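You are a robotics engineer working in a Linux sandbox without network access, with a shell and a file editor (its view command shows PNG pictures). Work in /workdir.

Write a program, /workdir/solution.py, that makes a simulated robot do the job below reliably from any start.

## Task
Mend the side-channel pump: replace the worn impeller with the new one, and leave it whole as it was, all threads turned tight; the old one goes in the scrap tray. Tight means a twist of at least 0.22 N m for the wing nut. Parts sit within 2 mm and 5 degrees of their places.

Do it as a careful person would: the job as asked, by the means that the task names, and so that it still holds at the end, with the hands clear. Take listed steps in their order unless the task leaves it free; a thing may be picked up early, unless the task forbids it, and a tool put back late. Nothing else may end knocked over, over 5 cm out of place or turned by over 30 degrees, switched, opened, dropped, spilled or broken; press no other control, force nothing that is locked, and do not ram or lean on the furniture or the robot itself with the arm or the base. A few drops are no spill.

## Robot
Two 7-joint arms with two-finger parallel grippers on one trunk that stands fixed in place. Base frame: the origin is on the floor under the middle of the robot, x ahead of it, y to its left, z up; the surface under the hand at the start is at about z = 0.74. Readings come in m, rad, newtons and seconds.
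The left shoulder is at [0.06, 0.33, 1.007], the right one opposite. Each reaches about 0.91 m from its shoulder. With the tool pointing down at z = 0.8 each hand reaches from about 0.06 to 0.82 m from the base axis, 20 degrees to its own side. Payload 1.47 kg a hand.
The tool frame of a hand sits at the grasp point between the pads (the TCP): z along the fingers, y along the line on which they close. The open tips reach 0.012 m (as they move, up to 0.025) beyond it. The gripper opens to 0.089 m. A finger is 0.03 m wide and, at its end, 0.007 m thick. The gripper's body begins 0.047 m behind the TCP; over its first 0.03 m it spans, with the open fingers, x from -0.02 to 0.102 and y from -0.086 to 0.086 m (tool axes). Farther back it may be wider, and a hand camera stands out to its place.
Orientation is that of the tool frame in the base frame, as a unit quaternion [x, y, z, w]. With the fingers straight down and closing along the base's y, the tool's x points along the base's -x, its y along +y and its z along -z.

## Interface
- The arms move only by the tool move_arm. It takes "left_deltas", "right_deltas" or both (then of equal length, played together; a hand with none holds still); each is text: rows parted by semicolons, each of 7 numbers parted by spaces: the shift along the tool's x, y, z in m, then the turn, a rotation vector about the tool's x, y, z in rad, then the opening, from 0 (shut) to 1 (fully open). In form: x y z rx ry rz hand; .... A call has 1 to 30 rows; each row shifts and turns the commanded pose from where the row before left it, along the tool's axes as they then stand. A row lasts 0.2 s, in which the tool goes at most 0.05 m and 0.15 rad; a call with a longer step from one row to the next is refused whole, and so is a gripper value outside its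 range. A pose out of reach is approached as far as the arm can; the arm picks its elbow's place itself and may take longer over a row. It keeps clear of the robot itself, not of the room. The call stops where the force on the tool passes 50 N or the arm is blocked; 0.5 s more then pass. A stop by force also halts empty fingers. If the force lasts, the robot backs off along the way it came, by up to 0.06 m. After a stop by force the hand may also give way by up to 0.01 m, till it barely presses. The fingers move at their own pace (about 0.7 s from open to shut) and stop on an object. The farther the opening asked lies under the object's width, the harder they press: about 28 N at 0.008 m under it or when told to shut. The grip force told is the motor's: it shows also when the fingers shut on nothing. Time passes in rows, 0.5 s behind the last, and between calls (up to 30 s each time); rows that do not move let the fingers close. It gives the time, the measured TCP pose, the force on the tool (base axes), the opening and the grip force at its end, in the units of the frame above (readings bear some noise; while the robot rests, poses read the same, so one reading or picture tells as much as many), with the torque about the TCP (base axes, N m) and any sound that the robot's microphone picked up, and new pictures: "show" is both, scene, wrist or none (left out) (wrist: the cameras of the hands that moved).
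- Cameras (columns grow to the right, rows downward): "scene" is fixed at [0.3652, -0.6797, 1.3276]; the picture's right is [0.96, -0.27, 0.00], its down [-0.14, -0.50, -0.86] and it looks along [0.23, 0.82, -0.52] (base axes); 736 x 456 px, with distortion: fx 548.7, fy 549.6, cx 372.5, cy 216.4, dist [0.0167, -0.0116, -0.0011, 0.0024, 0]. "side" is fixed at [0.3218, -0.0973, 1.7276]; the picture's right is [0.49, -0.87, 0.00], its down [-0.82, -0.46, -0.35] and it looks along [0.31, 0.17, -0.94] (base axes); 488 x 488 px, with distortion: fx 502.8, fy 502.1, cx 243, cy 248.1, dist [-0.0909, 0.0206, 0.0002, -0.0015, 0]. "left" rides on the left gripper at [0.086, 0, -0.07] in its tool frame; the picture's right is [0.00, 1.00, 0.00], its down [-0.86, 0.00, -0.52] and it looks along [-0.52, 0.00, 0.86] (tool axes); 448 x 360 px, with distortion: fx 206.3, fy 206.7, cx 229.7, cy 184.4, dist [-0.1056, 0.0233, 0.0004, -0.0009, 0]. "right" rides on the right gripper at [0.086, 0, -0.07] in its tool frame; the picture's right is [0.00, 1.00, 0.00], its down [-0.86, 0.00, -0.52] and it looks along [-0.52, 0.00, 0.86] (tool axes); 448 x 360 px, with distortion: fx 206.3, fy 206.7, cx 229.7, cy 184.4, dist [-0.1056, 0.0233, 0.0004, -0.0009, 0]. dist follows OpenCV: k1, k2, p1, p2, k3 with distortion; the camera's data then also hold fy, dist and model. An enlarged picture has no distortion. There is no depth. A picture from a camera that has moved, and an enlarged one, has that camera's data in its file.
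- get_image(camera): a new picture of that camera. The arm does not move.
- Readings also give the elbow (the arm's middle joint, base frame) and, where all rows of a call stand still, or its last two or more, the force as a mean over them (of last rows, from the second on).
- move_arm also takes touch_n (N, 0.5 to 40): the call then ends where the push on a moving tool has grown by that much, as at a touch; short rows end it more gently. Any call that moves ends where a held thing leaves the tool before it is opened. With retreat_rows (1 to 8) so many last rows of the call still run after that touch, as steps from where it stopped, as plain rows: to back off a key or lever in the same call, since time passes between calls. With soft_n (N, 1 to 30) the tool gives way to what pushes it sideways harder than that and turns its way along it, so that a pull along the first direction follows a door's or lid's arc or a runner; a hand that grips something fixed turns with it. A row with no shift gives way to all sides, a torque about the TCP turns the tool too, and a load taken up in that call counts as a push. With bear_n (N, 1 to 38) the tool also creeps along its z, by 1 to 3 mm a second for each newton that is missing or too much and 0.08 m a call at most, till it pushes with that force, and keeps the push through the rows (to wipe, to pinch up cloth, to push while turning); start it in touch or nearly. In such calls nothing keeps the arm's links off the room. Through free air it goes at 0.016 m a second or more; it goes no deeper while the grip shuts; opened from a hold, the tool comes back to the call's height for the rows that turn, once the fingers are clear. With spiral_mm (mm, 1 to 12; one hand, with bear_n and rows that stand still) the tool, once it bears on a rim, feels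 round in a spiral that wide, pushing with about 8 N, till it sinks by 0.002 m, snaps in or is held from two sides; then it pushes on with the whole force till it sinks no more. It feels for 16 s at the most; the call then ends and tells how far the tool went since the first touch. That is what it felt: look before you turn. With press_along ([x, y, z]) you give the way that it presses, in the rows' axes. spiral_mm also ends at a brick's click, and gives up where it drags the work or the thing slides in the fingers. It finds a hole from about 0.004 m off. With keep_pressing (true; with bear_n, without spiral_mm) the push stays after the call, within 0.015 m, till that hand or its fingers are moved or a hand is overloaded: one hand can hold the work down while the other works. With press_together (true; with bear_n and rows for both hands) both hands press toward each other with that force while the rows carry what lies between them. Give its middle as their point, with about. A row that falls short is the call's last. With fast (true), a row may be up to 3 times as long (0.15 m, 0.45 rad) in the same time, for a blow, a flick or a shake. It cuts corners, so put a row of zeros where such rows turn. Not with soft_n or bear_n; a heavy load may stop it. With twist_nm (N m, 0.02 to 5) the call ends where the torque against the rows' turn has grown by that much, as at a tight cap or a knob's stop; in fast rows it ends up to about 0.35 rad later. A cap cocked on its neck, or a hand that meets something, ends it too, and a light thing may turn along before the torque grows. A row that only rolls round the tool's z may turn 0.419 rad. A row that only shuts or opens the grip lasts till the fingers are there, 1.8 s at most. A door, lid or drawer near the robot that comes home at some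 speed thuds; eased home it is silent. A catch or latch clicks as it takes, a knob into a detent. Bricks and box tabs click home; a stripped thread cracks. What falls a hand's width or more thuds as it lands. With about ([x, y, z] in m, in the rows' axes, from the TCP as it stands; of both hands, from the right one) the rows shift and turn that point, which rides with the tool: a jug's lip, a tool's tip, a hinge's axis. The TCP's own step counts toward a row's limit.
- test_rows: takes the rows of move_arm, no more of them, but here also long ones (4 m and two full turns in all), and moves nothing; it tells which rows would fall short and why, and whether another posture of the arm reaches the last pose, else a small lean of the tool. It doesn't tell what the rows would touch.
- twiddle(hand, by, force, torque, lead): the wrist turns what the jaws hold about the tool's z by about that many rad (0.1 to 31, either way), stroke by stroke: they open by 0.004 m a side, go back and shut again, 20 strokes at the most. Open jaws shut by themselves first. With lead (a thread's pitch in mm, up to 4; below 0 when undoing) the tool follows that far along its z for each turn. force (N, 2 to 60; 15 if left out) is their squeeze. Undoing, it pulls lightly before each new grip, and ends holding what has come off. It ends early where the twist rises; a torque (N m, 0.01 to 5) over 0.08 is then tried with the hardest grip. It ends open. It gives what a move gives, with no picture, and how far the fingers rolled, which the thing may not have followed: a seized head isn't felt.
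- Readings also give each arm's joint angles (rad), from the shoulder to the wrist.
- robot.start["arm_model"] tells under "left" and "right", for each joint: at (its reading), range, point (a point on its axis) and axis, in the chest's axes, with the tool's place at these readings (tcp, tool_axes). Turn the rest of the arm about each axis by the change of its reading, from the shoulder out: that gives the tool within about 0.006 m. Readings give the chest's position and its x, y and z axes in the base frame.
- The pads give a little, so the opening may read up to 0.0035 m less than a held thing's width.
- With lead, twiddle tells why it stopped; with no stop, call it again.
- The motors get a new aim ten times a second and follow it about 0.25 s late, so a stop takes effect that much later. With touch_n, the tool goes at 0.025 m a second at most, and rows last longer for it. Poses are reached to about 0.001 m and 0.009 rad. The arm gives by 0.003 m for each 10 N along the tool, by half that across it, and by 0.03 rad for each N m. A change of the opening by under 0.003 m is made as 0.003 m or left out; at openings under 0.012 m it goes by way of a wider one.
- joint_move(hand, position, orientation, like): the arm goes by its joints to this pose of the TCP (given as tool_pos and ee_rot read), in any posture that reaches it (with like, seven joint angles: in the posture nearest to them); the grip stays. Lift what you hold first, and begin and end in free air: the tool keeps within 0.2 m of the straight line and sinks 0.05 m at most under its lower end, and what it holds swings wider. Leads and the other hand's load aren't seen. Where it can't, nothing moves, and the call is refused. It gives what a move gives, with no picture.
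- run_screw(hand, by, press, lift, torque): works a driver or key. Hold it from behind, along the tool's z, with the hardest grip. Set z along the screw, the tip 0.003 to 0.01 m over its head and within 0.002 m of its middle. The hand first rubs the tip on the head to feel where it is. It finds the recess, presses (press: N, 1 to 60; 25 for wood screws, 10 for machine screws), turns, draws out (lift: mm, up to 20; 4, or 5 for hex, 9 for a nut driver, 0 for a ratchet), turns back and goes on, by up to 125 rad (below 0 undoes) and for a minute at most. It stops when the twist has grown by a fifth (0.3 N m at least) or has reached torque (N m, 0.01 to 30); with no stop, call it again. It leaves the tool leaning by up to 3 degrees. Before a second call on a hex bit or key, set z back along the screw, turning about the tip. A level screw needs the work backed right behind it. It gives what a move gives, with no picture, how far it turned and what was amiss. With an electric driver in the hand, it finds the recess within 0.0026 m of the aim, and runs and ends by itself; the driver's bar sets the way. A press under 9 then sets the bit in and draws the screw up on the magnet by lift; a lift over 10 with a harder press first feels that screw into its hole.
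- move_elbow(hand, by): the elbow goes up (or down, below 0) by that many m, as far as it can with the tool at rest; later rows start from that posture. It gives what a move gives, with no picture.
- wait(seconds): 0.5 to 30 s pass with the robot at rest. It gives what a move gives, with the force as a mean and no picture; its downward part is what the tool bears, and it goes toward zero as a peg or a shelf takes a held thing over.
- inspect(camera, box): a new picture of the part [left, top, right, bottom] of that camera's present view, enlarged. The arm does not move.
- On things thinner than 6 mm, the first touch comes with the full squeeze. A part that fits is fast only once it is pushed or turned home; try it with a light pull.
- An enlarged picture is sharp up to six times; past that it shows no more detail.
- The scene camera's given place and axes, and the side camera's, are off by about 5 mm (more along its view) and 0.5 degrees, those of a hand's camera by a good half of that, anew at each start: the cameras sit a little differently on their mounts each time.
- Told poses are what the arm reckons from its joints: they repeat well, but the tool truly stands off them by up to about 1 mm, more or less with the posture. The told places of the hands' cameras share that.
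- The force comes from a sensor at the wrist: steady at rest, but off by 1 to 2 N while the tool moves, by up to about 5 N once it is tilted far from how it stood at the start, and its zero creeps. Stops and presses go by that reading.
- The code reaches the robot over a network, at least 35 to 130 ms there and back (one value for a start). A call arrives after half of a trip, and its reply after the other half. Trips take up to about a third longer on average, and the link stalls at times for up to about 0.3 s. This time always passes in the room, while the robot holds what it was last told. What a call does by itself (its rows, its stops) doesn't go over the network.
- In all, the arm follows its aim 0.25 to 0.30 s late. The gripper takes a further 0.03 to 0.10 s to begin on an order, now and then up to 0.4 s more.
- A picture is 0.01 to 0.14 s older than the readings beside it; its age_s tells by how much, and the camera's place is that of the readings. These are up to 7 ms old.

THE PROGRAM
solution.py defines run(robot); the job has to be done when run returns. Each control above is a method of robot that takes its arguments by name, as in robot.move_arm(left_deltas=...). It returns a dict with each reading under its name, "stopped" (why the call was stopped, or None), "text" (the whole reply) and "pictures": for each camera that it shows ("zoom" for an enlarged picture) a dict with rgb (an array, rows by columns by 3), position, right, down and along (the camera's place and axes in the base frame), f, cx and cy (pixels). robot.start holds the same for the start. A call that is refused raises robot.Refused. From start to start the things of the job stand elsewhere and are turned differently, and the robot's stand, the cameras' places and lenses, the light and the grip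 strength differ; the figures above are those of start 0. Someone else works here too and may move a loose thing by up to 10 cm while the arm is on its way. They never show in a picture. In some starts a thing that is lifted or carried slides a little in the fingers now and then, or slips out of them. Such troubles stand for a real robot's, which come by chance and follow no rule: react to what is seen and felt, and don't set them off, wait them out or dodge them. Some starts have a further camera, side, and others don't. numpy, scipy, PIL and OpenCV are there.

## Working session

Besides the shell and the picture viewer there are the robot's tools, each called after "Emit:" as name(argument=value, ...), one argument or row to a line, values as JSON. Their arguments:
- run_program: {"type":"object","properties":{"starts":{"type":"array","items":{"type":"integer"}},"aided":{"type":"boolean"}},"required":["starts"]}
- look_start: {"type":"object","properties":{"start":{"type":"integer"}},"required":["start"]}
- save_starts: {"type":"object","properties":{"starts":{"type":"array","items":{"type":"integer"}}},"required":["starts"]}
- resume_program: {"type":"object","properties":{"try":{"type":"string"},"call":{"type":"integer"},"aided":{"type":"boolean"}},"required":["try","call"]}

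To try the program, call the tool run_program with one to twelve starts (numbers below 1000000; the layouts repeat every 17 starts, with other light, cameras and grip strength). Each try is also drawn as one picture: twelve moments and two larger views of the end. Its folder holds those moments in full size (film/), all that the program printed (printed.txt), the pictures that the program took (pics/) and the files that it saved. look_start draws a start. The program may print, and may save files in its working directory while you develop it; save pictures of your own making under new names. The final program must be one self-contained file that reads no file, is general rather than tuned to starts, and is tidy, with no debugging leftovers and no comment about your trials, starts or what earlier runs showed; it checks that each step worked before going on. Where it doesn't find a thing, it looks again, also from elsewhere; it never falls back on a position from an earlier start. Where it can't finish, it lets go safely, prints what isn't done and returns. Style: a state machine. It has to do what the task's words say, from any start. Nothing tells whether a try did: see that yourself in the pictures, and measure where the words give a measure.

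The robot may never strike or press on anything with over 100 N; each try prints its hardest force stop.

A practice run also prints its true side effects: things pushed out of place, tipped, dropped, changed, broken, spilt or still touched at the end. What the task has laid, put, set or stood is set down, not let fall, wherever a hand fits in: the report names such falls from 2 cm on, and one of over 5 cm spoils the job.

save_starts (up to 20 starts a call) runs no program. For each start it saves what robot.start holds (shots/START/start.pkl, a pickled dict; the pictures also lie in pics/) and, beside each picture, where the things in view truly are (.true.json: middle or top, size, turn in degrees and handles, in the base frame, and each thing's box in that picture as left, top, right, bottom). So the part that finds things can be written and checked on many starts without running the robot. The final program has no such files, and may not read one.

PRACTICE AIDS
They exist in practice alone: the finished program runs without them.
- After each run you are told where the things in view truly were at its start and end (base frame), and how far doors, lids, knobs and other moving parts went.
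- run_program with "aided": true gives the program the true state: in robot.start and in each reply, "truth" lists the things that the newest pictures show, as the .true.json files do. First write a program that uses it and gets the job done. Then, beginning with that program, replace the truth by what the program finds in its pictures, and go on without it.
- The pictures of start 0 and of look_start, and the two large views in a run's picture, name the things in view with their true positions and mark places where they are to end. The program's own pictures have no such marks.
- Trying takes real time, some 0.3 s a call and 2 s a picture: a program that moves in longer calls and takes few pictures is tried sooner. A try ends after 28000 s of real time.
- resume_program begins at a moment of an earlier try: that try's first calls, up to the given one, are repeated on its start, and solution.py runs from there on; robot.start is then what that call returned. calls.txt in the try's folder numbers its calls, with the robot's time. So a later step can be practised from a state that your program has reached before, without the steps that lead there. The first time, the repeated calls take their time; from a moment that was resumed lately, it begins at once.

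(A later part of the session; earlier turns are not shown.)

```bash
cd /workdir && wc -l src/*.py && cat build.sh
```

```text
   96 src/a_head.py
  174 src/b_shapes.py
  210 src/c_view.py
  274 src/d_hand.py
  456 src/e_bench.py
  430 src/f_job.py
 1640 total
#!/bin/bash
# ./build.sh [extra dev files...]
cd /workdir; cat src/[a-z]_*.py "$@" > solution.py; python -m py_compile solution.py && wc -l solution.py
```

```bash
cd /workdir && cat src/a_head.py src/b_shapes.py src/c_view.py
```

```text
"""Replace the impeller of the side-channel pump.

The parts are found by fitting their shapes to the edges in the wrist cameras' pictures. A state
machine takes the pump apart, scraps the worn impeller, and builds the pump up with the new one.
Poses are 4 x 4 matrices; a part's origin is the middle of its foot, with z along its axis.
"""
import collections
import enum
import functools
import itertools
import math

import cv2
import numpy as np
from scipy.optimize import least_squares
from scipy.spatial import ConvexHull
from scipy.spatial.transform import Rotation

MM = 0.001
DEG = math.pi / 180
BENCH = 0.74
UP = np.array([0.0, 0.0, 1.0])


# ---------------------------------------------------------------- poses

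def pose(position=(0, 0, 0), turn=(0, 0, 0)):
    """Pose from a position and a rotation vector."""
    matrix = np.eye(4)
    matrix[:3, :3] = cv2.Rodrigues(np.array(turn, float))[0]
    matrix[:3, 3] = position
    return matrix


def level(position=(0, 0, 0), yaw=0.0):
    return pose(position, (0, 0, yaw))


def lifted(matrix, height):
    return pose((0, 0, height)) @ matrix


def nudged(matrix, step):
    """Shift a pose and turn it about its own origin, both along the outer frame's axes."""
    moved = pose(turn=step[3:]) @ matrix
    moved[:3, 3] = matrix[:3, 3] + step[:3]
    return moved


def inverse(matrix):
    return np.linalg.inv(matrix)


def apply(matrix, points):
    return np.asarray(points, float) @ matrix[:3, :3].T + matrix[:3, 3]


def turn_between(start, end):
    """Rotation vector from one pose to another, in the first one's axes."""
    return Rotation.from_matrix(start[:3, :3].T @ end[:3, :3]).as_rotvec()


def heading(matrix):
    """Yaw of a part, or of a tool that points down, taken from its y axis."""
    return math.atan2(-matrix[0, 1], matrix[1, 1])


def pointing(position, yaw, lean=(0, 0, 0)):
    """Pose of a tool that points down at this yaw and is then leant by a rotation vector."""
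    return pose(position, lean) @ level(yaw=yaw) @ pose(turn=(0, math.pi, 0))


def yaw_and_lean(tool):
    axis = np.cross(-UP, tool[:3, 2])
    lean = axis * math.atan2(np.linalg.norm(axis), -tool[2, 2]) / max(np.linalg.norm(axis), 1e-9)
    return heading(pose(turn=-lean) @ tool), lean


def tilt(matrix):
    return math.acos(np.clip(matrix[2, 2], -1, 1))


def slant(tool):
    """The angle by which a tool's fingers are off straight down."""
    return math.pi - tilt(tool)


def wrapped(angle, period=2 * math.pi):
    return (angle + period / 2) % period - period / 2


def apart(first, second):
    """Horizontal distance between two poses."""
    return float(np.linalg.norm(first[:2, 3] - second[:2, 3]))


# ---------------------------------------------------------------- shapes

class Shape:
    """A body made of convex solids, with the rims of its holes. Both are given as points in mm."""

    def __init__(self, solids, rims=(), spacing=2.5):
        self.solids = [np.asarray(solid, float) * MM for solid in solids]
        self.planes = []
        lines = []
        for solid in self.solids:
            hull = ConvexHull(solid)
            self.planes.append(np.unique(hull.equations.round(6), axis=0))
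            for face, neighbours in enumerate(hull.neighbors):
                for other in neighbours[neighbours > face]:
                    ends = solid[np.intersect1d(hull.simplices[face], hull.simplices[other])]
                    normals = hull.equations[[face, other], :3]
                    if normals[0] @ normals[1] < 0.9999:
                        lines.append((*ends, *normals, normals[0] @ normals[1] < 0.85))
        for points, facing in rims:
            points = np.asarray(points, float) * MM
            lines += [(a, b, facing * UP, facing * UP, True)
                      for a, b in zip(points, np.roll(points, 1, axis=0))]
        samples = []
        for a, b, left, right, sharp in lines:
            length = np.linalg.norm(b - a)
            count = max(1, round(length / (spacing * MM)))
            samples += [(a + (b - a) * (i + 0.5) / count, (b - a) / length, left, right, sharp)
                        for i in range(count)]
        self.points, self.tangents, self.left, self.right, self.sharp = map(np.array, zip(*samples))
        self.corners = np.vstack(self.solids)
        self.core = np.vstack([0.4 * solid.mean(0) + 0.6 * solid for solid in self.solids])
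        self.middle = (self.corners.min(0) + self.corners.max(0)) / 2
        self.radius = float(np.linalg.norm(self.corners - self.middle, axis=1).max())

    def hides(self, points, eye):
        """Which of the points this shape hides from the eye (all in the shape's frame)."""
        hidden = np.zeros(len(points), bool)
        for planes in self.planes:
            height = points @ planes[:, :3].T + planes[:, 3] + 0.15 * MM
            slope = (eye - points) @ planes[:, :3].T
            crossing = -height / np.where(np.abs(slope) < 1e-12, 1e-12, slope)
            enters = np.where(slope < 0, crossing, 0).max(1)
            leaves = np.where(slope >= 0, crossing, 1).min(1)
            hidden |= np.maximum(enters, 0) < np.minimum(leaves, 1)
        return hidden

    def edges(self, at, eye, screens, most=None):
        """Points and tangents of the edges that are seen from the eye."""
        own_eye = apply(inverse(at), eye)
        sight = own_eye - self.points
        left, right = (sight * self.left).sum(1) > 0, (sight * self.right).sum(1) > 0
        index = np.flatnonzero((left != right) | (self.sharp & left))
        if most and len(index) > most:
            index = np.random.default_rng(0).choice(index, most, replace=False)
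        index = index[~self.hides(self.points[index], own_eye)]
        index = index[in_sight(apply(at, self.points[index]), eye, screens)]
        return self.points[index], self.tangents[index]

    def clearance(self, points):
        """A lower bound of each point's distance from the shape, below zero inside it."""
        return np.min([(points @ planes[:, :3].T + planes[:, 3]).max(1) for planes in self.planes], 0)

    def lowest(self, at):
        return float(apply(at, self.corners)[:, 2].min())

    def gap(self, at, other, other_at):
        """About how far this shape is from another, up to 2 cm."""
        between = inverse(other_at) @ at
        gaps = [0.02]
        for shape, points in ((other, apply(between, self.points)), (self, apply(inverse(between), other.points))):
            near = ((points > shape.corners.min(0) - 0.02) & (points < shape.corners.max(0) + 0.02)).all(1)
            gaps.append(shape.clearance(points[near]).min(initial=0.02))
        return min(gaps)


def in_sight(points, eye, screens):
    """Which of the points none of the screens, (shape, pose) pairs, hides from the eye."""
    seen = np.ones(len(points), bool)
    for shape, at in screens:
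        seen &= ~shape.hides(apply(inverse(at), points), apply(inverse(at), eye))
    return seen


def ring(radius, z, y=0.0, sides=None):
    sides = sides or int(np.clip(4 * round(radius * 0.7), 16, 48))
    angles = np.arange(sides) * 2 * math.pi / sides
    return np.column_stack([radius * np.sin(angles), y + radius * np.cos(angles), np.full(sides, z)])


def lathed(profile, y=0.0, sides=None):
    """Solid of revolution from (radius, z) pairs."""
    sides = sides or len(ring(max(radius for radius, _ in profile), 0))
    return np.vstack([ring(radius, z, y, sides) for radius, z in profile])


def block(xs, ys, zs):
    return np.array([(x, y, z) for x in xs for y in ys for z in zs], float)


def flange(bottom, top):
    """The two-eared outline that housing, plate and cover share."""
    return np.vstack([ring(radius, z, y, 36) for z in (bottom, top)
                      for radius, y in ((43, 0), (13, STUD_Y), (13, -STUD_Y))])


def stacked(*pieces):
    """Solids and rims of several (solids, rims, height) pieces, one above the other."""
    return ([solid + (0, 0, z) for solids, _, z in pieces for solid in solids],
            [(points + (0, 0, z), facing) for _, rims, z in pieces for points, facing in rims])


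STUD_Y = 62.0
STUDS = (-STUD_Y, STUD_Y)
IMPELLER_Z, PLATE_Z, COVER_Z, NUT_Z, SHAFT_TOP, STUD_TOP = 30.5, 44.0, 49.0, 68.0, 53.0, 75.8
PITCH = 1.25 * MM

HOUSING = ([block((-63.4, 63.4), (-93.2, 93.2), (0, 10.7)), lathed([(41, 11), (41, 31.5)]), flange(31.5, 44),
            lathed([(11, -61), (11, -30)])[:, [2, 0, 1]] + (0, 0, 23.3),
            lathed([(11.8, -72), (11.8, -61)])[:, [2, 0, 1]] + (0, 0, 23.3)]
           + [lathed([(4, 44), (4, STUD_TOP - 1.2), (2.8, STUD_TOP)], y) for y in STUDS],
           [(ring(32.8, 44), 1)])
BOLTS = [lathed([(8.5, 10), (8.5, 17)]) + (x, y, 0) for x in (-51, 51) for y in (-83, 83)], []
SHAFT = [lathed([(5.8, 30), (5.8, 50.7), (3.75, SHAFT_TOP)], sides=6)], []
PORT = np.array([(r * math.cos(a * DEG), r * math.sin(a * DEG), 5.2)
                 for r, way in ((24, 1), (31, -1)) for a in range(-28 * way, 29 * way, 8 * way)])
PLATE = ([flange(0, 5.2), lathed([(21, 5.2), (21, 17), (19.6, 18.4)])],
         [(ring(13, 18.4), 1), (PORT, 1), (PORT * (-1, 1, 1), 1), (ring(13, 0), -1)]
         + [(ring(4.9, z, y), facing) for y in STUDS for z, facing in ((5.2, 1), (0, -1))])
COVER = ([flange(0, 7.6), lathed([(33, 7.6), (33, 17.5)]), lathed([(18, 17.5), (18, 37.1), (17.1, 38)])]
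         + [lathed([(10.9, 7.6), (10.9, 18.3), (10.2, 19)], y) for y in STUDS],
         [(ring(11.8, 38), 1)]
         + [(ring(4.8, z, y), facing) for y in STUDS for z, facing in ((19, 1), (0, -1))])
IMPELLER = ([lathed([(17.8, 0), (17.8, 13.4)]), lathed([(12.05, 13.4), (12.05, 27.2), (11.2, 28)])]
            + [apply(level(yaw=k * 30 * DEG), block((17, 31.9), (-1.55, 1.55), (0, 13.4)))
               for k in range(12)],
            [(ring(6.1, 28, sides=6), 1), (ring(6.1, 0, sides=6), -1)])
WING = [(6.5, 3), (11.1, 3.9), (19, 11.8), (19.4, 17.8), (15.8, 20.8), (11, 19.2), (6, 10.8)]
NUT = ([lathed([(8.45, 0), (8.45, 9.3), (6.9, 10.7)])]
       + [np.array([(way * x, y, z) for x, z in WING for y in (-2, 2)]) for way in (1, -1)],
       [(ring(4.25, 10.7), 1), (ring(4.25, 0), -1)])
TRAY = ([block((-60, 60), (-70, 70), (0, 4))]
        + [block((way * 56, way * 60), (-70, 70), (0, 35)) for way in (1, -1)]
        + [block((-60, 60), (way * 66, way * 70), (0, 35)) for way in (1, -1)], [])

CLOSED_PUMP = Shape(*stacked((*HOUSING, 0), (*PLATE, PLATE_Z), (*COVER, COVER_Z)))
OPEN_PUMP = Shape(*stacked((*HOUSING, 0), (*BOLTS, 0)))
SHAFT_SHAPE = Shape(*SHAFT, spacing=0.7)
PLATE_SHAPE = Shape(*PLATE)
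COVER_SHAPE = Shape(*COVER)
IMPELLER_SHAPE = Shape(*IMPELLER, spacing=1.5)
BORE_SHAPE = Shape([lathed([(6.1, 27.9), (6.1, 28)], sides=6)], spacing=0.7)
NUT_SHAPE = Shape(*NUT, spacing=0.8)
TRAY_SHAPE = Shape(*TRAY, spacing=4)


def fingertip(opening):
    """How far the fingertips reach beyond the TCP at this opening."""
    return math.sqrt(0.055 ** 2 - (opening / 2 - 0.009) ** 2) - 0.030


@functools.lru_cache(maxsize=None)
def gripper_shape(opening):
    """Body, wrist, camera, fingers and links in the tool's frame."""
    inner, tip = opening / 2 / MM, fingertip(opening) / MM
    solids = [block((-20, 40), (-60, 60), (-150, -47)), lathed([(40, -77), (65, -108), (65, -290)], sides=12),
              [(x, y, z) for x, z in ((104, -72), (76, -89), (60, -100), (104, -100)) for y in (-22, 22)]]
    for way in (1, -1):
        solids += [block((-15, 15), (way * inner, way * (inner + 7.5)), (tip - 45, tip)),
                   block((-15, 15), (way * inner, way * (inner + 15)), (tip - 45, tip - 15)),
                   np.vstack([block((-16, 16), (way * (inner + 2), way * (inner + 30)), (tip - 32,)),
                              block((-16, 16), (way * 5, way * (inner + 42)), (-47,))])]
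    return Shape(solids, spacing=6)


# ---------------------------------------------------------------- pictures and fitting

# Leeway of a fit: the spread that is expected of the three shifts and the three turns.
STANDING = (20 * MM, 20 * MM, 0.1 * MM, 0.1 * DEG, 0.1 * DEG, 20 * DEG)
LOOSE = (20 * MM, 20 * MM, 10 * MM, 10 * DEG, 10 * DEG, 20 * DEG)
IN_JAWS = (1.5 * MM, 0.7 * MM, 2 * MM, 0.5 * DEG, 3 * DEG, 3 * DEG)
MOUNT = (3 * MM,) * 3 + (0.4 * DEG,) * 3
POOR_MATCH, GOOD_MATCH, SURE_MATCH = 0.35, 0.45, 0.55
BARE_TINT = 0.16


class View:
    """A picture with its camera's pose and the things that stand in its way."""

    def __init__(self, picture, mount, screens, bench_tint=0.0):
        self.rgb = picture["rgb"]
        self.size = np.array(self.rgb.shape[1::-1])
        self.focal = np.array([picture["f"], picture.get("fy", picture["f"])])
        self.centre = np.array([picture["cx"], picture["cy"]])
        self.told = pose(picture["position"])
        self.told[:3, :3] = np.column_stack([picture["right"], picture["down"], picture["along"]])
        self.screens = screens
        self.tone = cv2.GaussianBlur(np.sqrt(self.rgb.astype(np.float32) + 4), (0, 0), 0.8)
        self.faint = max(0.12, 2.2 * float(np.median(np.linalg.norm(np.diff(self.tone, axis=0), axis=2))))
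        self.tint = 2 * np.log(self.tone[..., ::2] / self.tone[..., 1:2]) - bench_tint
        self.remount(mount)

    def remount(self, mount):
        """Correct the camera's told pose by a shift and a turn in its own axes."""
        self.camera = self.told @ pose(mount[:3], mount[3:])
        self.eye = self.camera[:3, 3]

    def project(self, points):
        seen = (np.atleast_2d(points) - self.eye) @ self.camera[:3, :3]
        return self.centre + self.focal * seen[:, :2] / np.maximum(seen[:, 2:], 1e-3)

    def on_plane(self, pixel, z):
        """The point at height z that a pixel shows."""
        ray = self.camera[:3, :3] @ [*((pixel - self.centre) / self.focal), 1]
        return self.eye + ray * (z - self.eye[2]) / min(ray[2], -0.05)

    def inside(self, pixels):
        return ((pixels >= 2) & (pixels < self.size - 3)).all(-1)

    def scale(self, point):
        """Pixels per metre at a point."""
        return self.focal[0] / max(0.01, (point - self.eye) @ self.camera[:3, 2])

    def tints_at(self, points):
        """Red and blue against green, less the bench's, at those points that are in the picture."""
        pixels = self.project(points)
        columns, rows = np.round(pixels[self.inside(pixels) & in_sight(points, self.eye, self.screens)]).T
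        return self.tint[rows.astype(int), columns.astype(int)]

    def bare_share(self, points):
        """The share of the points at which the picture shows the bare bench."""
        return (np.linalg.norm(self.tints_at(points), axis=1) < BARE_TINT).sum() / max(1, len(points))

    def patches(self, thing):
        """Pixels in the middle of the patches that have the thing's colour; first those on bare bench."""
        mask = thing.has_tint(self.tint).astype(np.float32)
        width = 0.5 * thing.shape.radius * self.scale(self.on_plane(self.centre, BENCH))
        response = cv2.GaussianBlur(mask, (0, 0), width) - cv2.GaussianBlur(mask, (0, 0), 2.5 * width)
        peaks = (response == cv2.dilate(response, np.ones((round(3 * width),) * 2))) & (response > 0.03)
        bare = (np.linalg.norm(self.tint, axis=2) < BARE_TINT).astype(np.float32)
        response *= cv2.GaussianBlur(bare, (0, 0), 3 * width) ** 2
        return np.argwhere(peaks)[np.argsort(-response[peaks])][:, ::-1]

    def outline(self, shape, at, most=None):
        """The shape's edge points in this picture: own coordinates, pixels, normals in the picture."""
        points, tangents = shape.edges(at, self.eye, self.screens, most)
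        pixels = self.project(apply(at, points))
        along = self.project(apply(at, points + 1e-4 * tangents)) - pixels
        normals = along[:, ::-1] * (1, -1) / (np.linalg.norm(along, axis=1, keepdims=True) + 1e-9)
        inside = self.inside(pixels)
        return points[inside], pixels[inside], normals[inside]

    def nearest_edges(self, pixels, normals, reach):
        """Offset to the best edge across each normal, and how clear that edge is (0 to 1)."""
        if not len(pixels):
            return np.zeros(0), np.zeros(0)
        offsets = np.arange(-reach - 0.25, reach + 0.26, 0.25)
        grid = pixels[:, None] + normals[:, None] * offsets[:, None]

        def slope(way):
            ahead, behind = (cv2.remap(self.tone, (grid + half * way[:, None]).astype(np.float32), None,
                                       cv2.INTER_LINEAR, borderMode=cv2.BORDER_REPLICATE) for half in (0.5, -0.5))
            return np.linalg.norm(ahead - behind, axis=2)

        across, along = slope(normals), slope(normals[:, ::-1] * (1, -1))
        peak = (across[:, 1:-1] >= across[:, 2:]) & (across[:, 1:-1] > across[:, :-2])
        strength = (across * np.clip(2 - 3.5 * along / (across + 1e-6), 0, 1))[:, 1:-1] * peak
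        best = (np.sqrt(strength) * np.exp(-(offsets[1:-1] / reach) ** 2)).argmax(1)
        index = np.arange(len(best)), best + 1
        aligned = np.clip(2 - 3.5 * along[index] / (across[index] + 1e-6), 0, 1)
        return offsets[best + 1], np.clip(strength[index[0], best] / self.faint - 0.6, 0, 1) * aligned

    def match(self, shape, at):
        """The share of the shape's visible edges that the picture shows."""
        _, pixels, normals = self.outline(shape, at)
        if len(pixels) < 25:
            return 0.0
        slack = max(1.0, 0.3 * MM * self.scale(at[:3, 3]))
        offsets, clear = self.nearest_edges(pixels, normals, 2 * slack)
        return float(np.mean(clear * np.exp(-0.5 * (offsets / slack) ** 2)))

    def likeness(self, thing, at):
        """The match of a thing's edges, or zero if what lies there has another colour or is its twin."""
        tints = self.tints_at(apply(at, thing.shape.core))
        if not len(tints) or thing.has_tint(tints).mean() < 0.3 or thing.is_twin(at):
            return 0.0
        return self.match(thing.shape, at)

    def sweep(self, shape, guesses, span, keep=3):
        """Slide each guessed pose over the picture, up to `span` away, and return the best places."""
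        scale = self.scale(apply(guesses[0], shape.middle))
        shrink = min(1.0, 45 / (shape.radius * scale))
        small = cv2.resize(self.tone, None, fx=shrink, fy=shrink, interpolation=cv2.INTER_AREA)
        across, down = (cv2.Sobel(small, cv2.CV_32F, *order) / 8 for order in ((1, 0), (0, 1)))
        xx, yy, xy = (across ** 2).sum(2), (down ** 2).sum(2), (across * down).sum(2)
        strength, direction = np.sqrt(xx + yy), 0.5 * np.arctan2(2 * xy, xx - yy)
        clear = np.clip(strength / max(0.15, 3 * float(np.median(strength))) - 0.3, 0, 1)
        reach, bins = max(2, round(span * scale * shrink)), 12
        maps = [cv2.dilate(clear * np.cos(direction - k * math.pi / bins) ** 8, np.ones((3, 3)))
                for k in range(bins)]
        maps = [np.pad(cv2.GaussianBlur(response, (0, 0), 0.8), reach + 1) for response in maps]
        found = []
        for guess in guesses:
            _, pixels, normals = self.outline(shape, guess, most=350)
            total = np.zeros((2 * reach + 1, 2 * reach + 1), np.float32)
            kinds = np.round(np.arctan2(normals[:, 1], normals[:, 0]) * bins / math.pi).astype(int) % bins
            for (u, v), kind in zip(np.round((pixels + 0.5) * shrink + 0.5).astype(int), kinds):
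                total += maps[kind][v:v + 2 * reach + 1, u:u + 2 * reach + 1]
            _, best, _, peak = cv2.minMaxLoc(total)
            old = apply(guess, shape.middle)
            new = self.on_plane(self.project(old)[0] + (np.array(peak) - reach) / shrink, old[2])
            found.append((best / (len(pixels) + 10), pose(new - old) @ guess))
        return [at for _, at in sorted(found, key=lambda pair: -pair[0])[:keep]]

    def best_fit(self, shape, guesses, span, leeway):
        fits = [fit([self], shape, guess, leeway) for guess in self.sweep(shape, guesses, span)]
        return max(fits, key=lambda at: self.match(shape, at))

    def recognise(self, thing, near, span, leeway, floors=(BENCH,)):
        """The thing's best pose near a guess: turned about the vertical or, failing that, tumbled on a floor."""
        fits = [self.best_fit(thing.shape, thing.turns(near), span, leeway)]
        if thing.tilts and self.likeness(thing, fits[0]) < SURE_MATCH:
            pixel = self.project(apply(near, thing.shape.middle))[0]
            for floor in floors:
                place = self.on_plane(pixel, floor + thing.shape.middle[2])
                fits.append(self.best_fit(thing.shape, thing.tumbles(place, floor), span, LOOSE))
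        return max(fits, key=lambda at: self.likeness(thing, at))


def edge_pairs(view, shape, at, reach):
    """Points of the shape's edges, with the pixel, the normal and the weight of each one's match."""
    points, pixels, normals = view.outline(shape, at)
    offsets, clear = view.nearest_edges(pixels, normals, reach)
    return view, points, pixels + normals * offsets[:, None], normals, np.sqrt(clear)


def solve(placed, x, pairs, noise):
    """The x, in units of its leeway, at which the pose placed(x) agrees best with the edge pairs."""
    weights = np.concatenate([pair[4] for pair in pairs])

    def errors(x):
        at = placed(x)
        misses = np.concatenate([((view.project(apply(at, points)) - pixels) * normals).sum(1)
                                 for view, points, pixels, normals, _ in pairs])
        return np.concatenate([0.3 * weights * np.sign(misses) * np.sqrt(np.log1p((misses / noise) ** 2)), x])

    return least_squares(errors, x, method="lm", ftol=1e-4, max_nfev=12 * len(x)).x


def fit(views, shape, at, leeway, frame=np.eye(4), reaches=(8, 5, 3, 2, 1.5)):
    """Move a pose, within a leeway along the frame's axes, until the shape's edges lie on the pictures'."""
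    start, x = inverse(frame) @ at, np.zeros(6)

    def placed(x):
        return frame @ nudged(start, x * leeway)

    for reach in reaches:
        x = solve(placed, x, [edge_pairs(view, shape, placed(x), reach) for view in views], 0.35 * reach)
    return placed(x)


def crossing(views, points):
    """Where the views' lines of sight to their points come nearest to each other."""
    rays = [(point - view.eye) / np.linalg.norm(point - view.eye) for view, point in zip(views, points)]
    across = [np.eye(3) - np.outer(ray, ray) for ray in rays]
    return np.linalg.solve(sum(across), sum(matrix @ view.eye for matrix, view in zip(across, views)))


def fit_mount(views, shape, poses):
    """The camera's mount, and the pose of a standing shape, from where each view alone puts it."""
    x = np.zeros(12)

    def placed(x):
        for view in views:
            view.remount(x[6:] * MOUNT)
        return nudged(poses[0], x[:6] * STANDING)

    pairs = [edge_pairs(view, shape, at, 2) for view, at in zip(views, poses)]
    for noise in (20, 4):
        x = solve(placed, x, pairs, noise)
    for reach in (4, 3, 2, 1.5, 1.5):
        x = solve(placed, x, [edge_pairs(view, shape, placed(x), reach) for view in views], 0.35 * reach)
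    return x[6:] * MOUNT, placed(x)
```

```bash
cd /workdir && cat src/d_hand.py
```

```text
# ---------------------------------------------------------------- the hands

FULL_OPENING = 0.089
TRAVEL_Z, CLEAR_Z = BENCH + 0.137, BENCH + 0.090   # of the TCP, and of all that it carries
# A hand's wind is its roll against the arm's plane: 0 with the camera toward the shoulder. The
# wrist can't roll through that place, so all turns stay between these two winds.
LEAST_WIND, MOST_WIND = 20 * DEG, 340 * DEG
EASY_WIND = 35 * DEG
MOST_SLANT, MOST_PITCH = 42 * DEG, 68 * DEG   # to take a part, and to set a tumbled one up
ARM_LENGTH = 0.641
NO_TURN = (0, 0, 0)


def tipping(held):
    """The pitch of the hand that sets a part, held so, most nearly upright, and the tilt that is left."""
    pitch = float(np.clip(math.atan2(held[0, 2], -held[2, 2]), 0, MOST_PITCH))
    return pitch, slant(pose(turn=(0, pitch, 0)) @ held)


class Trouble(Exception):
    """A step didn't work out."""


class Hand:
    """One arm with its gripper and camera. Every move is reckoned from the measured pose."""

    def __init__(self, robot, side):
        self.robot, self.side = robot, side
        self.sign = 1 if side == "left" else -1
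        self.shoulder = np.array([0.06, 0.33 * self.sign, 1.007])
        self.reading = robot.start
        self.lens = self.reading["pictures"][side]
        self.mount = np.zeros(6)
        self.camera = inverse(self.tool) @ View(self.lens, self.mount, []).camera
        self.bench_tint = None
        self.jaws = FULL_OPENING
        self.part = None
        self.held = None

    def read(self, name):
        return np.array(self.reading[f"{self.side}_{name}"])

    @property
    def tool(self):
        return pose(self.read("tool_pos"), Rotation.from_quat(self.read("ee_rot")).as_rotvec())

    @property
    def opening(self):
        return float(self.read("gripper_width"))

    @property
    def force(self):
        return self.read("mean force" if f"{self.side}_mean force" in self.reading else "ft_force")

    def twist(self, samples):
        """The mean torque about the vertical over some readings at rest."""
        torques = []
        for _ in range(samples):
            self.reading = self.robot.wait(seconds=0.5)
            torques.append(self.read("wrist_torque")[2])
        return float(np.mean(torques))

    # ---- reach

    def bearing(self, position):
        return math.atan2(position[1] - self.shoulder[1], position[0] - self.shoulder[0])

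    def wind(self, tool):
        return self.sign * (yaw_and_lean(tool)[0] - self.bearing(tool[:3, 3])) % (2 * math.pi)

    def wound(self):
        """The present wind, told from its twin a full turn away by the wrist's own angle."""
        wrist = self.read("joint angles")[6] + math.pi
        return wrist + wrapped(self.wind(self.tool) - wrist)

    def easy_wind(self):
        """The present wind, kept away from the wrist's stops."""
        return float(np.clip(self.wound(), EASY_WIND, 2 * math.pi - EASY_WIND))

    def over(self, position, z=TRAVEL_Z, wind=EASY_WIND):
        """The tool pose that points down over a place."""
        return pointing((*position[:2], z), self.bearing(position) + self.sign * wind)

    def reaches(self, tool):
        axis = tool[:3, 2]
        back = tool[:3, 3] - 0.247 * axis - self.shoulder
        outward = back - axis * (back @ axis)
        return np.linalg.norm(back - 0.076 * outward / np.linalg.norm(outward)) <= ARM_LENGTH

    def leant(self, tool, angle):
        """The pose, leant about its point so that the fingers turn away from the shoulder."""
        bearing = self.bearing(tool[:3, 3])
        return nudged(tool, angle * np.array([0, 0, 0, math.sin(bearing), -math.cos(bearing), 0]))

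    def lean_needed(self, tool):
        return next((angle for angle in np.arange(0, MOST_SLANT, DEG) if self.reaches(self.leant(tool, angle))),
                    math.inf)

    def leant_out(self, tool):
        """The pose, leant as far as the arm needs to reach it."""
        angle = self.lean_needed(tool)
        if angle > MOST_SLANT:
            raise Trouble(f"a place is out of the {self.side} hand's reach")
        return self.leant(tool, angle)

    # ---- the held part

    def askew(self):
        """The angle between the held part's axis and the fingers."""
        return slant(self.held)

    def lowest(self, tool):
        """The height of the lowest point of gripper and load, with the tool at this pose."""
        lowest = gripper_shape(round(self.opening, 3)).lowest(tool)
        return min(lowest, self.part.shape.lowest(tool @ self.held)) if self.part else lowest

    def upright(self, place, wind):
        """The pose in which the held part stands on a place while the hand has this wind."""
        return level(place, self.bearing(place) + self.sign * wind - yaw_and_lean(inverse(self.held))[0])

    def standing(self, place):
        """The tool pose that stands the held part on a place. A part that was taken lying is tipped
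        up as far as the hand can lean over to its own side.
        """
        if self.askew() < 30 * DEG:
            return self.upright(place, self.easy_wind()) @ inverse(self.held)
        pitch, left = tipping(self.held)
        tool = self.over(place, wind=90 * DEG) @ pose(turn=(0, pitch if left < 80 * DEG else 0, 0))
        tool[:3, 3] += place - apply(tool @ self.held, self.part.shape.middle)
        return lifted(tool, place[2] - self.lowest(tool))

    def let_go(self):
        """Note that the held part has left the hand where it is now."""
        part, self.part = self.part, None
        part.at = part.below(self.tool @ self.held)
        return part

    # ---- rows

    def row(self, shift=(0, 0, 0), turn=NO_TURN):
        return (*shift, *turn, min(1.0, self.jaws / FULL_OPENING))

    def rows_along(self, poses):
        return [self.row((inverse(a) @ b)[:3, 3], turn_between(a, b)) for a, b in zip(poses, poses[1:])]

    def rows_to(self, goal, step):
        """Rows of a straight move to a pose, rolling the way that the wrist can go."""
        start = self.tool
        (yaw, lean), (end_yaw, end_lean) = yaw_and_lean(start), yaw_and_lean(goal)
        shift, turn = goal[:3, 3] - start[:3, 3], wrapped(end_yaw - yaw)
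        if abs(turn) > 5 * DEG or np.linalg.norm(shift) > 0.05:
            turn = (self.sign * (self.wind(goal) - self.wound())
                    + self.bearing(goal[:3, 3]) - self.bearing(start[:3, 3]))
        swing = abs(turn) + np.linalg.norm(end_lean - lean)
        count = max(1, math.ceil(np.linalg.norm(shift) / step), math.ceil(swing / 0.145))
        return self.rows_along([pointing(start[:3, 3] + t * shift, yaw + t * turn, lean + t * (end_lean - lean))
                                for t in np.linspace(0, 1, count + 1)])

    def rows_to_roll(self, angle, advance=0.0, step=0.4):
        count = max(1, math.ceil(abs(angle) / step))
        return [self.row((0, 0, advance / count), (0, 0, angle / count))] * count

    def play(self, rows, **options):
        """Run the rows, and tell whether a touch or twist that was asked for ended them."""
        for first in range(0, len(rows), 30):
            text = "; ".join(" ".join(f"{value:.6f}" for value in row) for row in rows[first:first + 30])
            self.reading = self.robot.move_arm(**{f"{self.side}_deltas": text}, **options)
            stopped = self.reading["stopped"] or ""
            if self.part and ("left the tool" in stopped or self.opening < 2 * MM):
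                raise Trouble(f"the {self.let_go().name} slipped out of the fingers")
            if "asked" in stopped:
                return True
            if stopped:
                raise Trouble(stopped)
        return False

    # ---- moves

    def move(self, goal, step=0.045, **options):
        touched = self.play(self.rows_to(goal, step), **options)
        if not touched and not options and np.linalg.norm(self.tool[:3, 3] - goal[:3, 3]) > 0.01:
            raise Trouble(f"the {self.side} arm fell short of its aim")
        return touched

    def shift(self, vector):
        """Shift the arm's aim, also where something holds the tool back, and come to rest."""
        self.play([self.row(self.tool[:3, :3].T @ vector), self.row(), self.row()])

    def settle(self, goal):
        """Move to a pose, and take out what the joints' friction leaves."""
        self.move(goal, 0.02)
        for _ in range(4):
            error = inverse(self.tool) @ goal
            turn = turn_between(self.tool, goal)
            if np.abs(error[:3, 3] / (1, 1, 4)).max() < 0.3 * MM and np.abs(turn).max() < 0.35 * DEG:
                break
            self.play([self.row(0.7 * error[:3, 3], 0.7 * turn)])

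    def aloft(self, tool):
        """The pose, raised if need be to a height that clears everything on the bench."""
        return self.leant_out(lifted(tool, max(0.0, TRAVEL_Z - tool[2, 3], CLEAR_Z - self.lowest(tool))))

    def travel(self, goal, jaws=None):
        """Go to a pose, or over it, clear of everything on the bench."""
        step = 0.03 if self.part else 0.045
        if self.aloft(self.tool)[2, 3] > self.tool[2, 3] + 0.005:
            self.move(self.aloft(self.tool), step)
        if slant(self.tool) > MOST_SLANT:
            self.move(self.aloft(self.over(self.tool[:3, 3], wind=self.wind(self.tool))), step)
        self.jaws = jaws or self.jaws
        goal = self.aloft(goal)
        roll = self.sign * (self.wound() - self.wind(goal))
        if abs(roll) > 1 + 4 * apart(goal, self.tool):
            self.play(self.rows_to_roll(roll, step=0.25 if self.part else 0.4))
        if apart(goal, self.tool) > 0.05:
            self.raise_elbow()
        self.move(goal, step)
        self.raise_elbow()

    def elbow_swing(self):
        """How far the elbow stands out of the upright plane through shoulder and tool."""
        bearing = self.bearing(self.tool[:3, 3])
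        return abs((self.read("elbow") - self.shoulder) @ (-math.sin(bearing), math.cos(bearing), 0))

    def raise_elbow(self):
        """Undo the sideways creep of the elbow that comes with rolling the wrist."""
        if self.elbow_swing() > 0.1:
            self.reading = self.robot.move_elbow(hand=self.side, by=0.2)

    def contorted(self):
        """Whether the shoulder has wound up so far that the arm needs a new posture."""
        return abs(self.read("joint angles")[0] + self.sign * self.bearing(self.tool[:3, 3])) > 1.2

    def take_posture(self, goal):
        """Go by the joints to a pose, with the elbow up and the wrist in the arm's plane."""
        like = [-self.sign * self.bearing(goal[:3, 3]), 0.5, 0, 1.6, 0, 1.1, self.wind(goal) - math.pi]
        self.reading = self.robot.joint_move(
            hand=self.side, position=goal[:3, 3].tolist(),
            orientation=Rotation.from_matrix(goal[:3, :3]).as_quat().tolist(), like=like)

    def set_jaws(self, opening):
        self.jaws = opening
        self.play([self.row()])

    def release(self):
        self.let_go()
        self.set_jaws(min(FULL_OPENING, self.opening + 0.020))

    # ---- pictures

    def look(self, centre=None, radius=None, past_part=False):
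        """An enlarged picture of a ball round a point, or one of the camera's whole view."""
        size = np.array(self.lens["rgb"].shape[1::-1])
        box = np.array([(0, 0), size])
        if centre is not None:
            seen = apply(inverse(self.tool @ self.camera), centre)
            flat = seen[:2] / max(seen[2], 0.01)
            k1, k2 = self.lens["dist"][:2]
            bend = 1 + k1 * min(flat @ flat, 2) + k2 * min(flat @ flat, 2) ** 2
            pixel = np.clip((self.lens["cx"], self.lens["cy"]) + self.lens["f"] * bend * flat, 0, size)
            half = size / size[1] * max(30, self.lens["f"] * radius / max(seen[2], 0.01))
            box = np.clip([pixel - half, pixel + half], 0, size)
        picture = self.robot.inspect(camera=self.side, box=[int(edge) for edge in box.flat])["pictures"]["zoom"]
        screens = [(gripper_shape(round(self.opening, 3)), self.tool)]
        if past_part:
            screens.append((self.part.shape, self.tool @ self.held))
        if self.bench_tint is None and centre is None:
            tint = View(picture, self.mount, screens).tint
            self.bench_tint = np.median(tint[:len(tint) // 2].reshape(-1, 2), axis=0)
        if self.bench_tint is None:
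            self.look()
        return View(picture, self.mount, screens, self.bench_tint)
```

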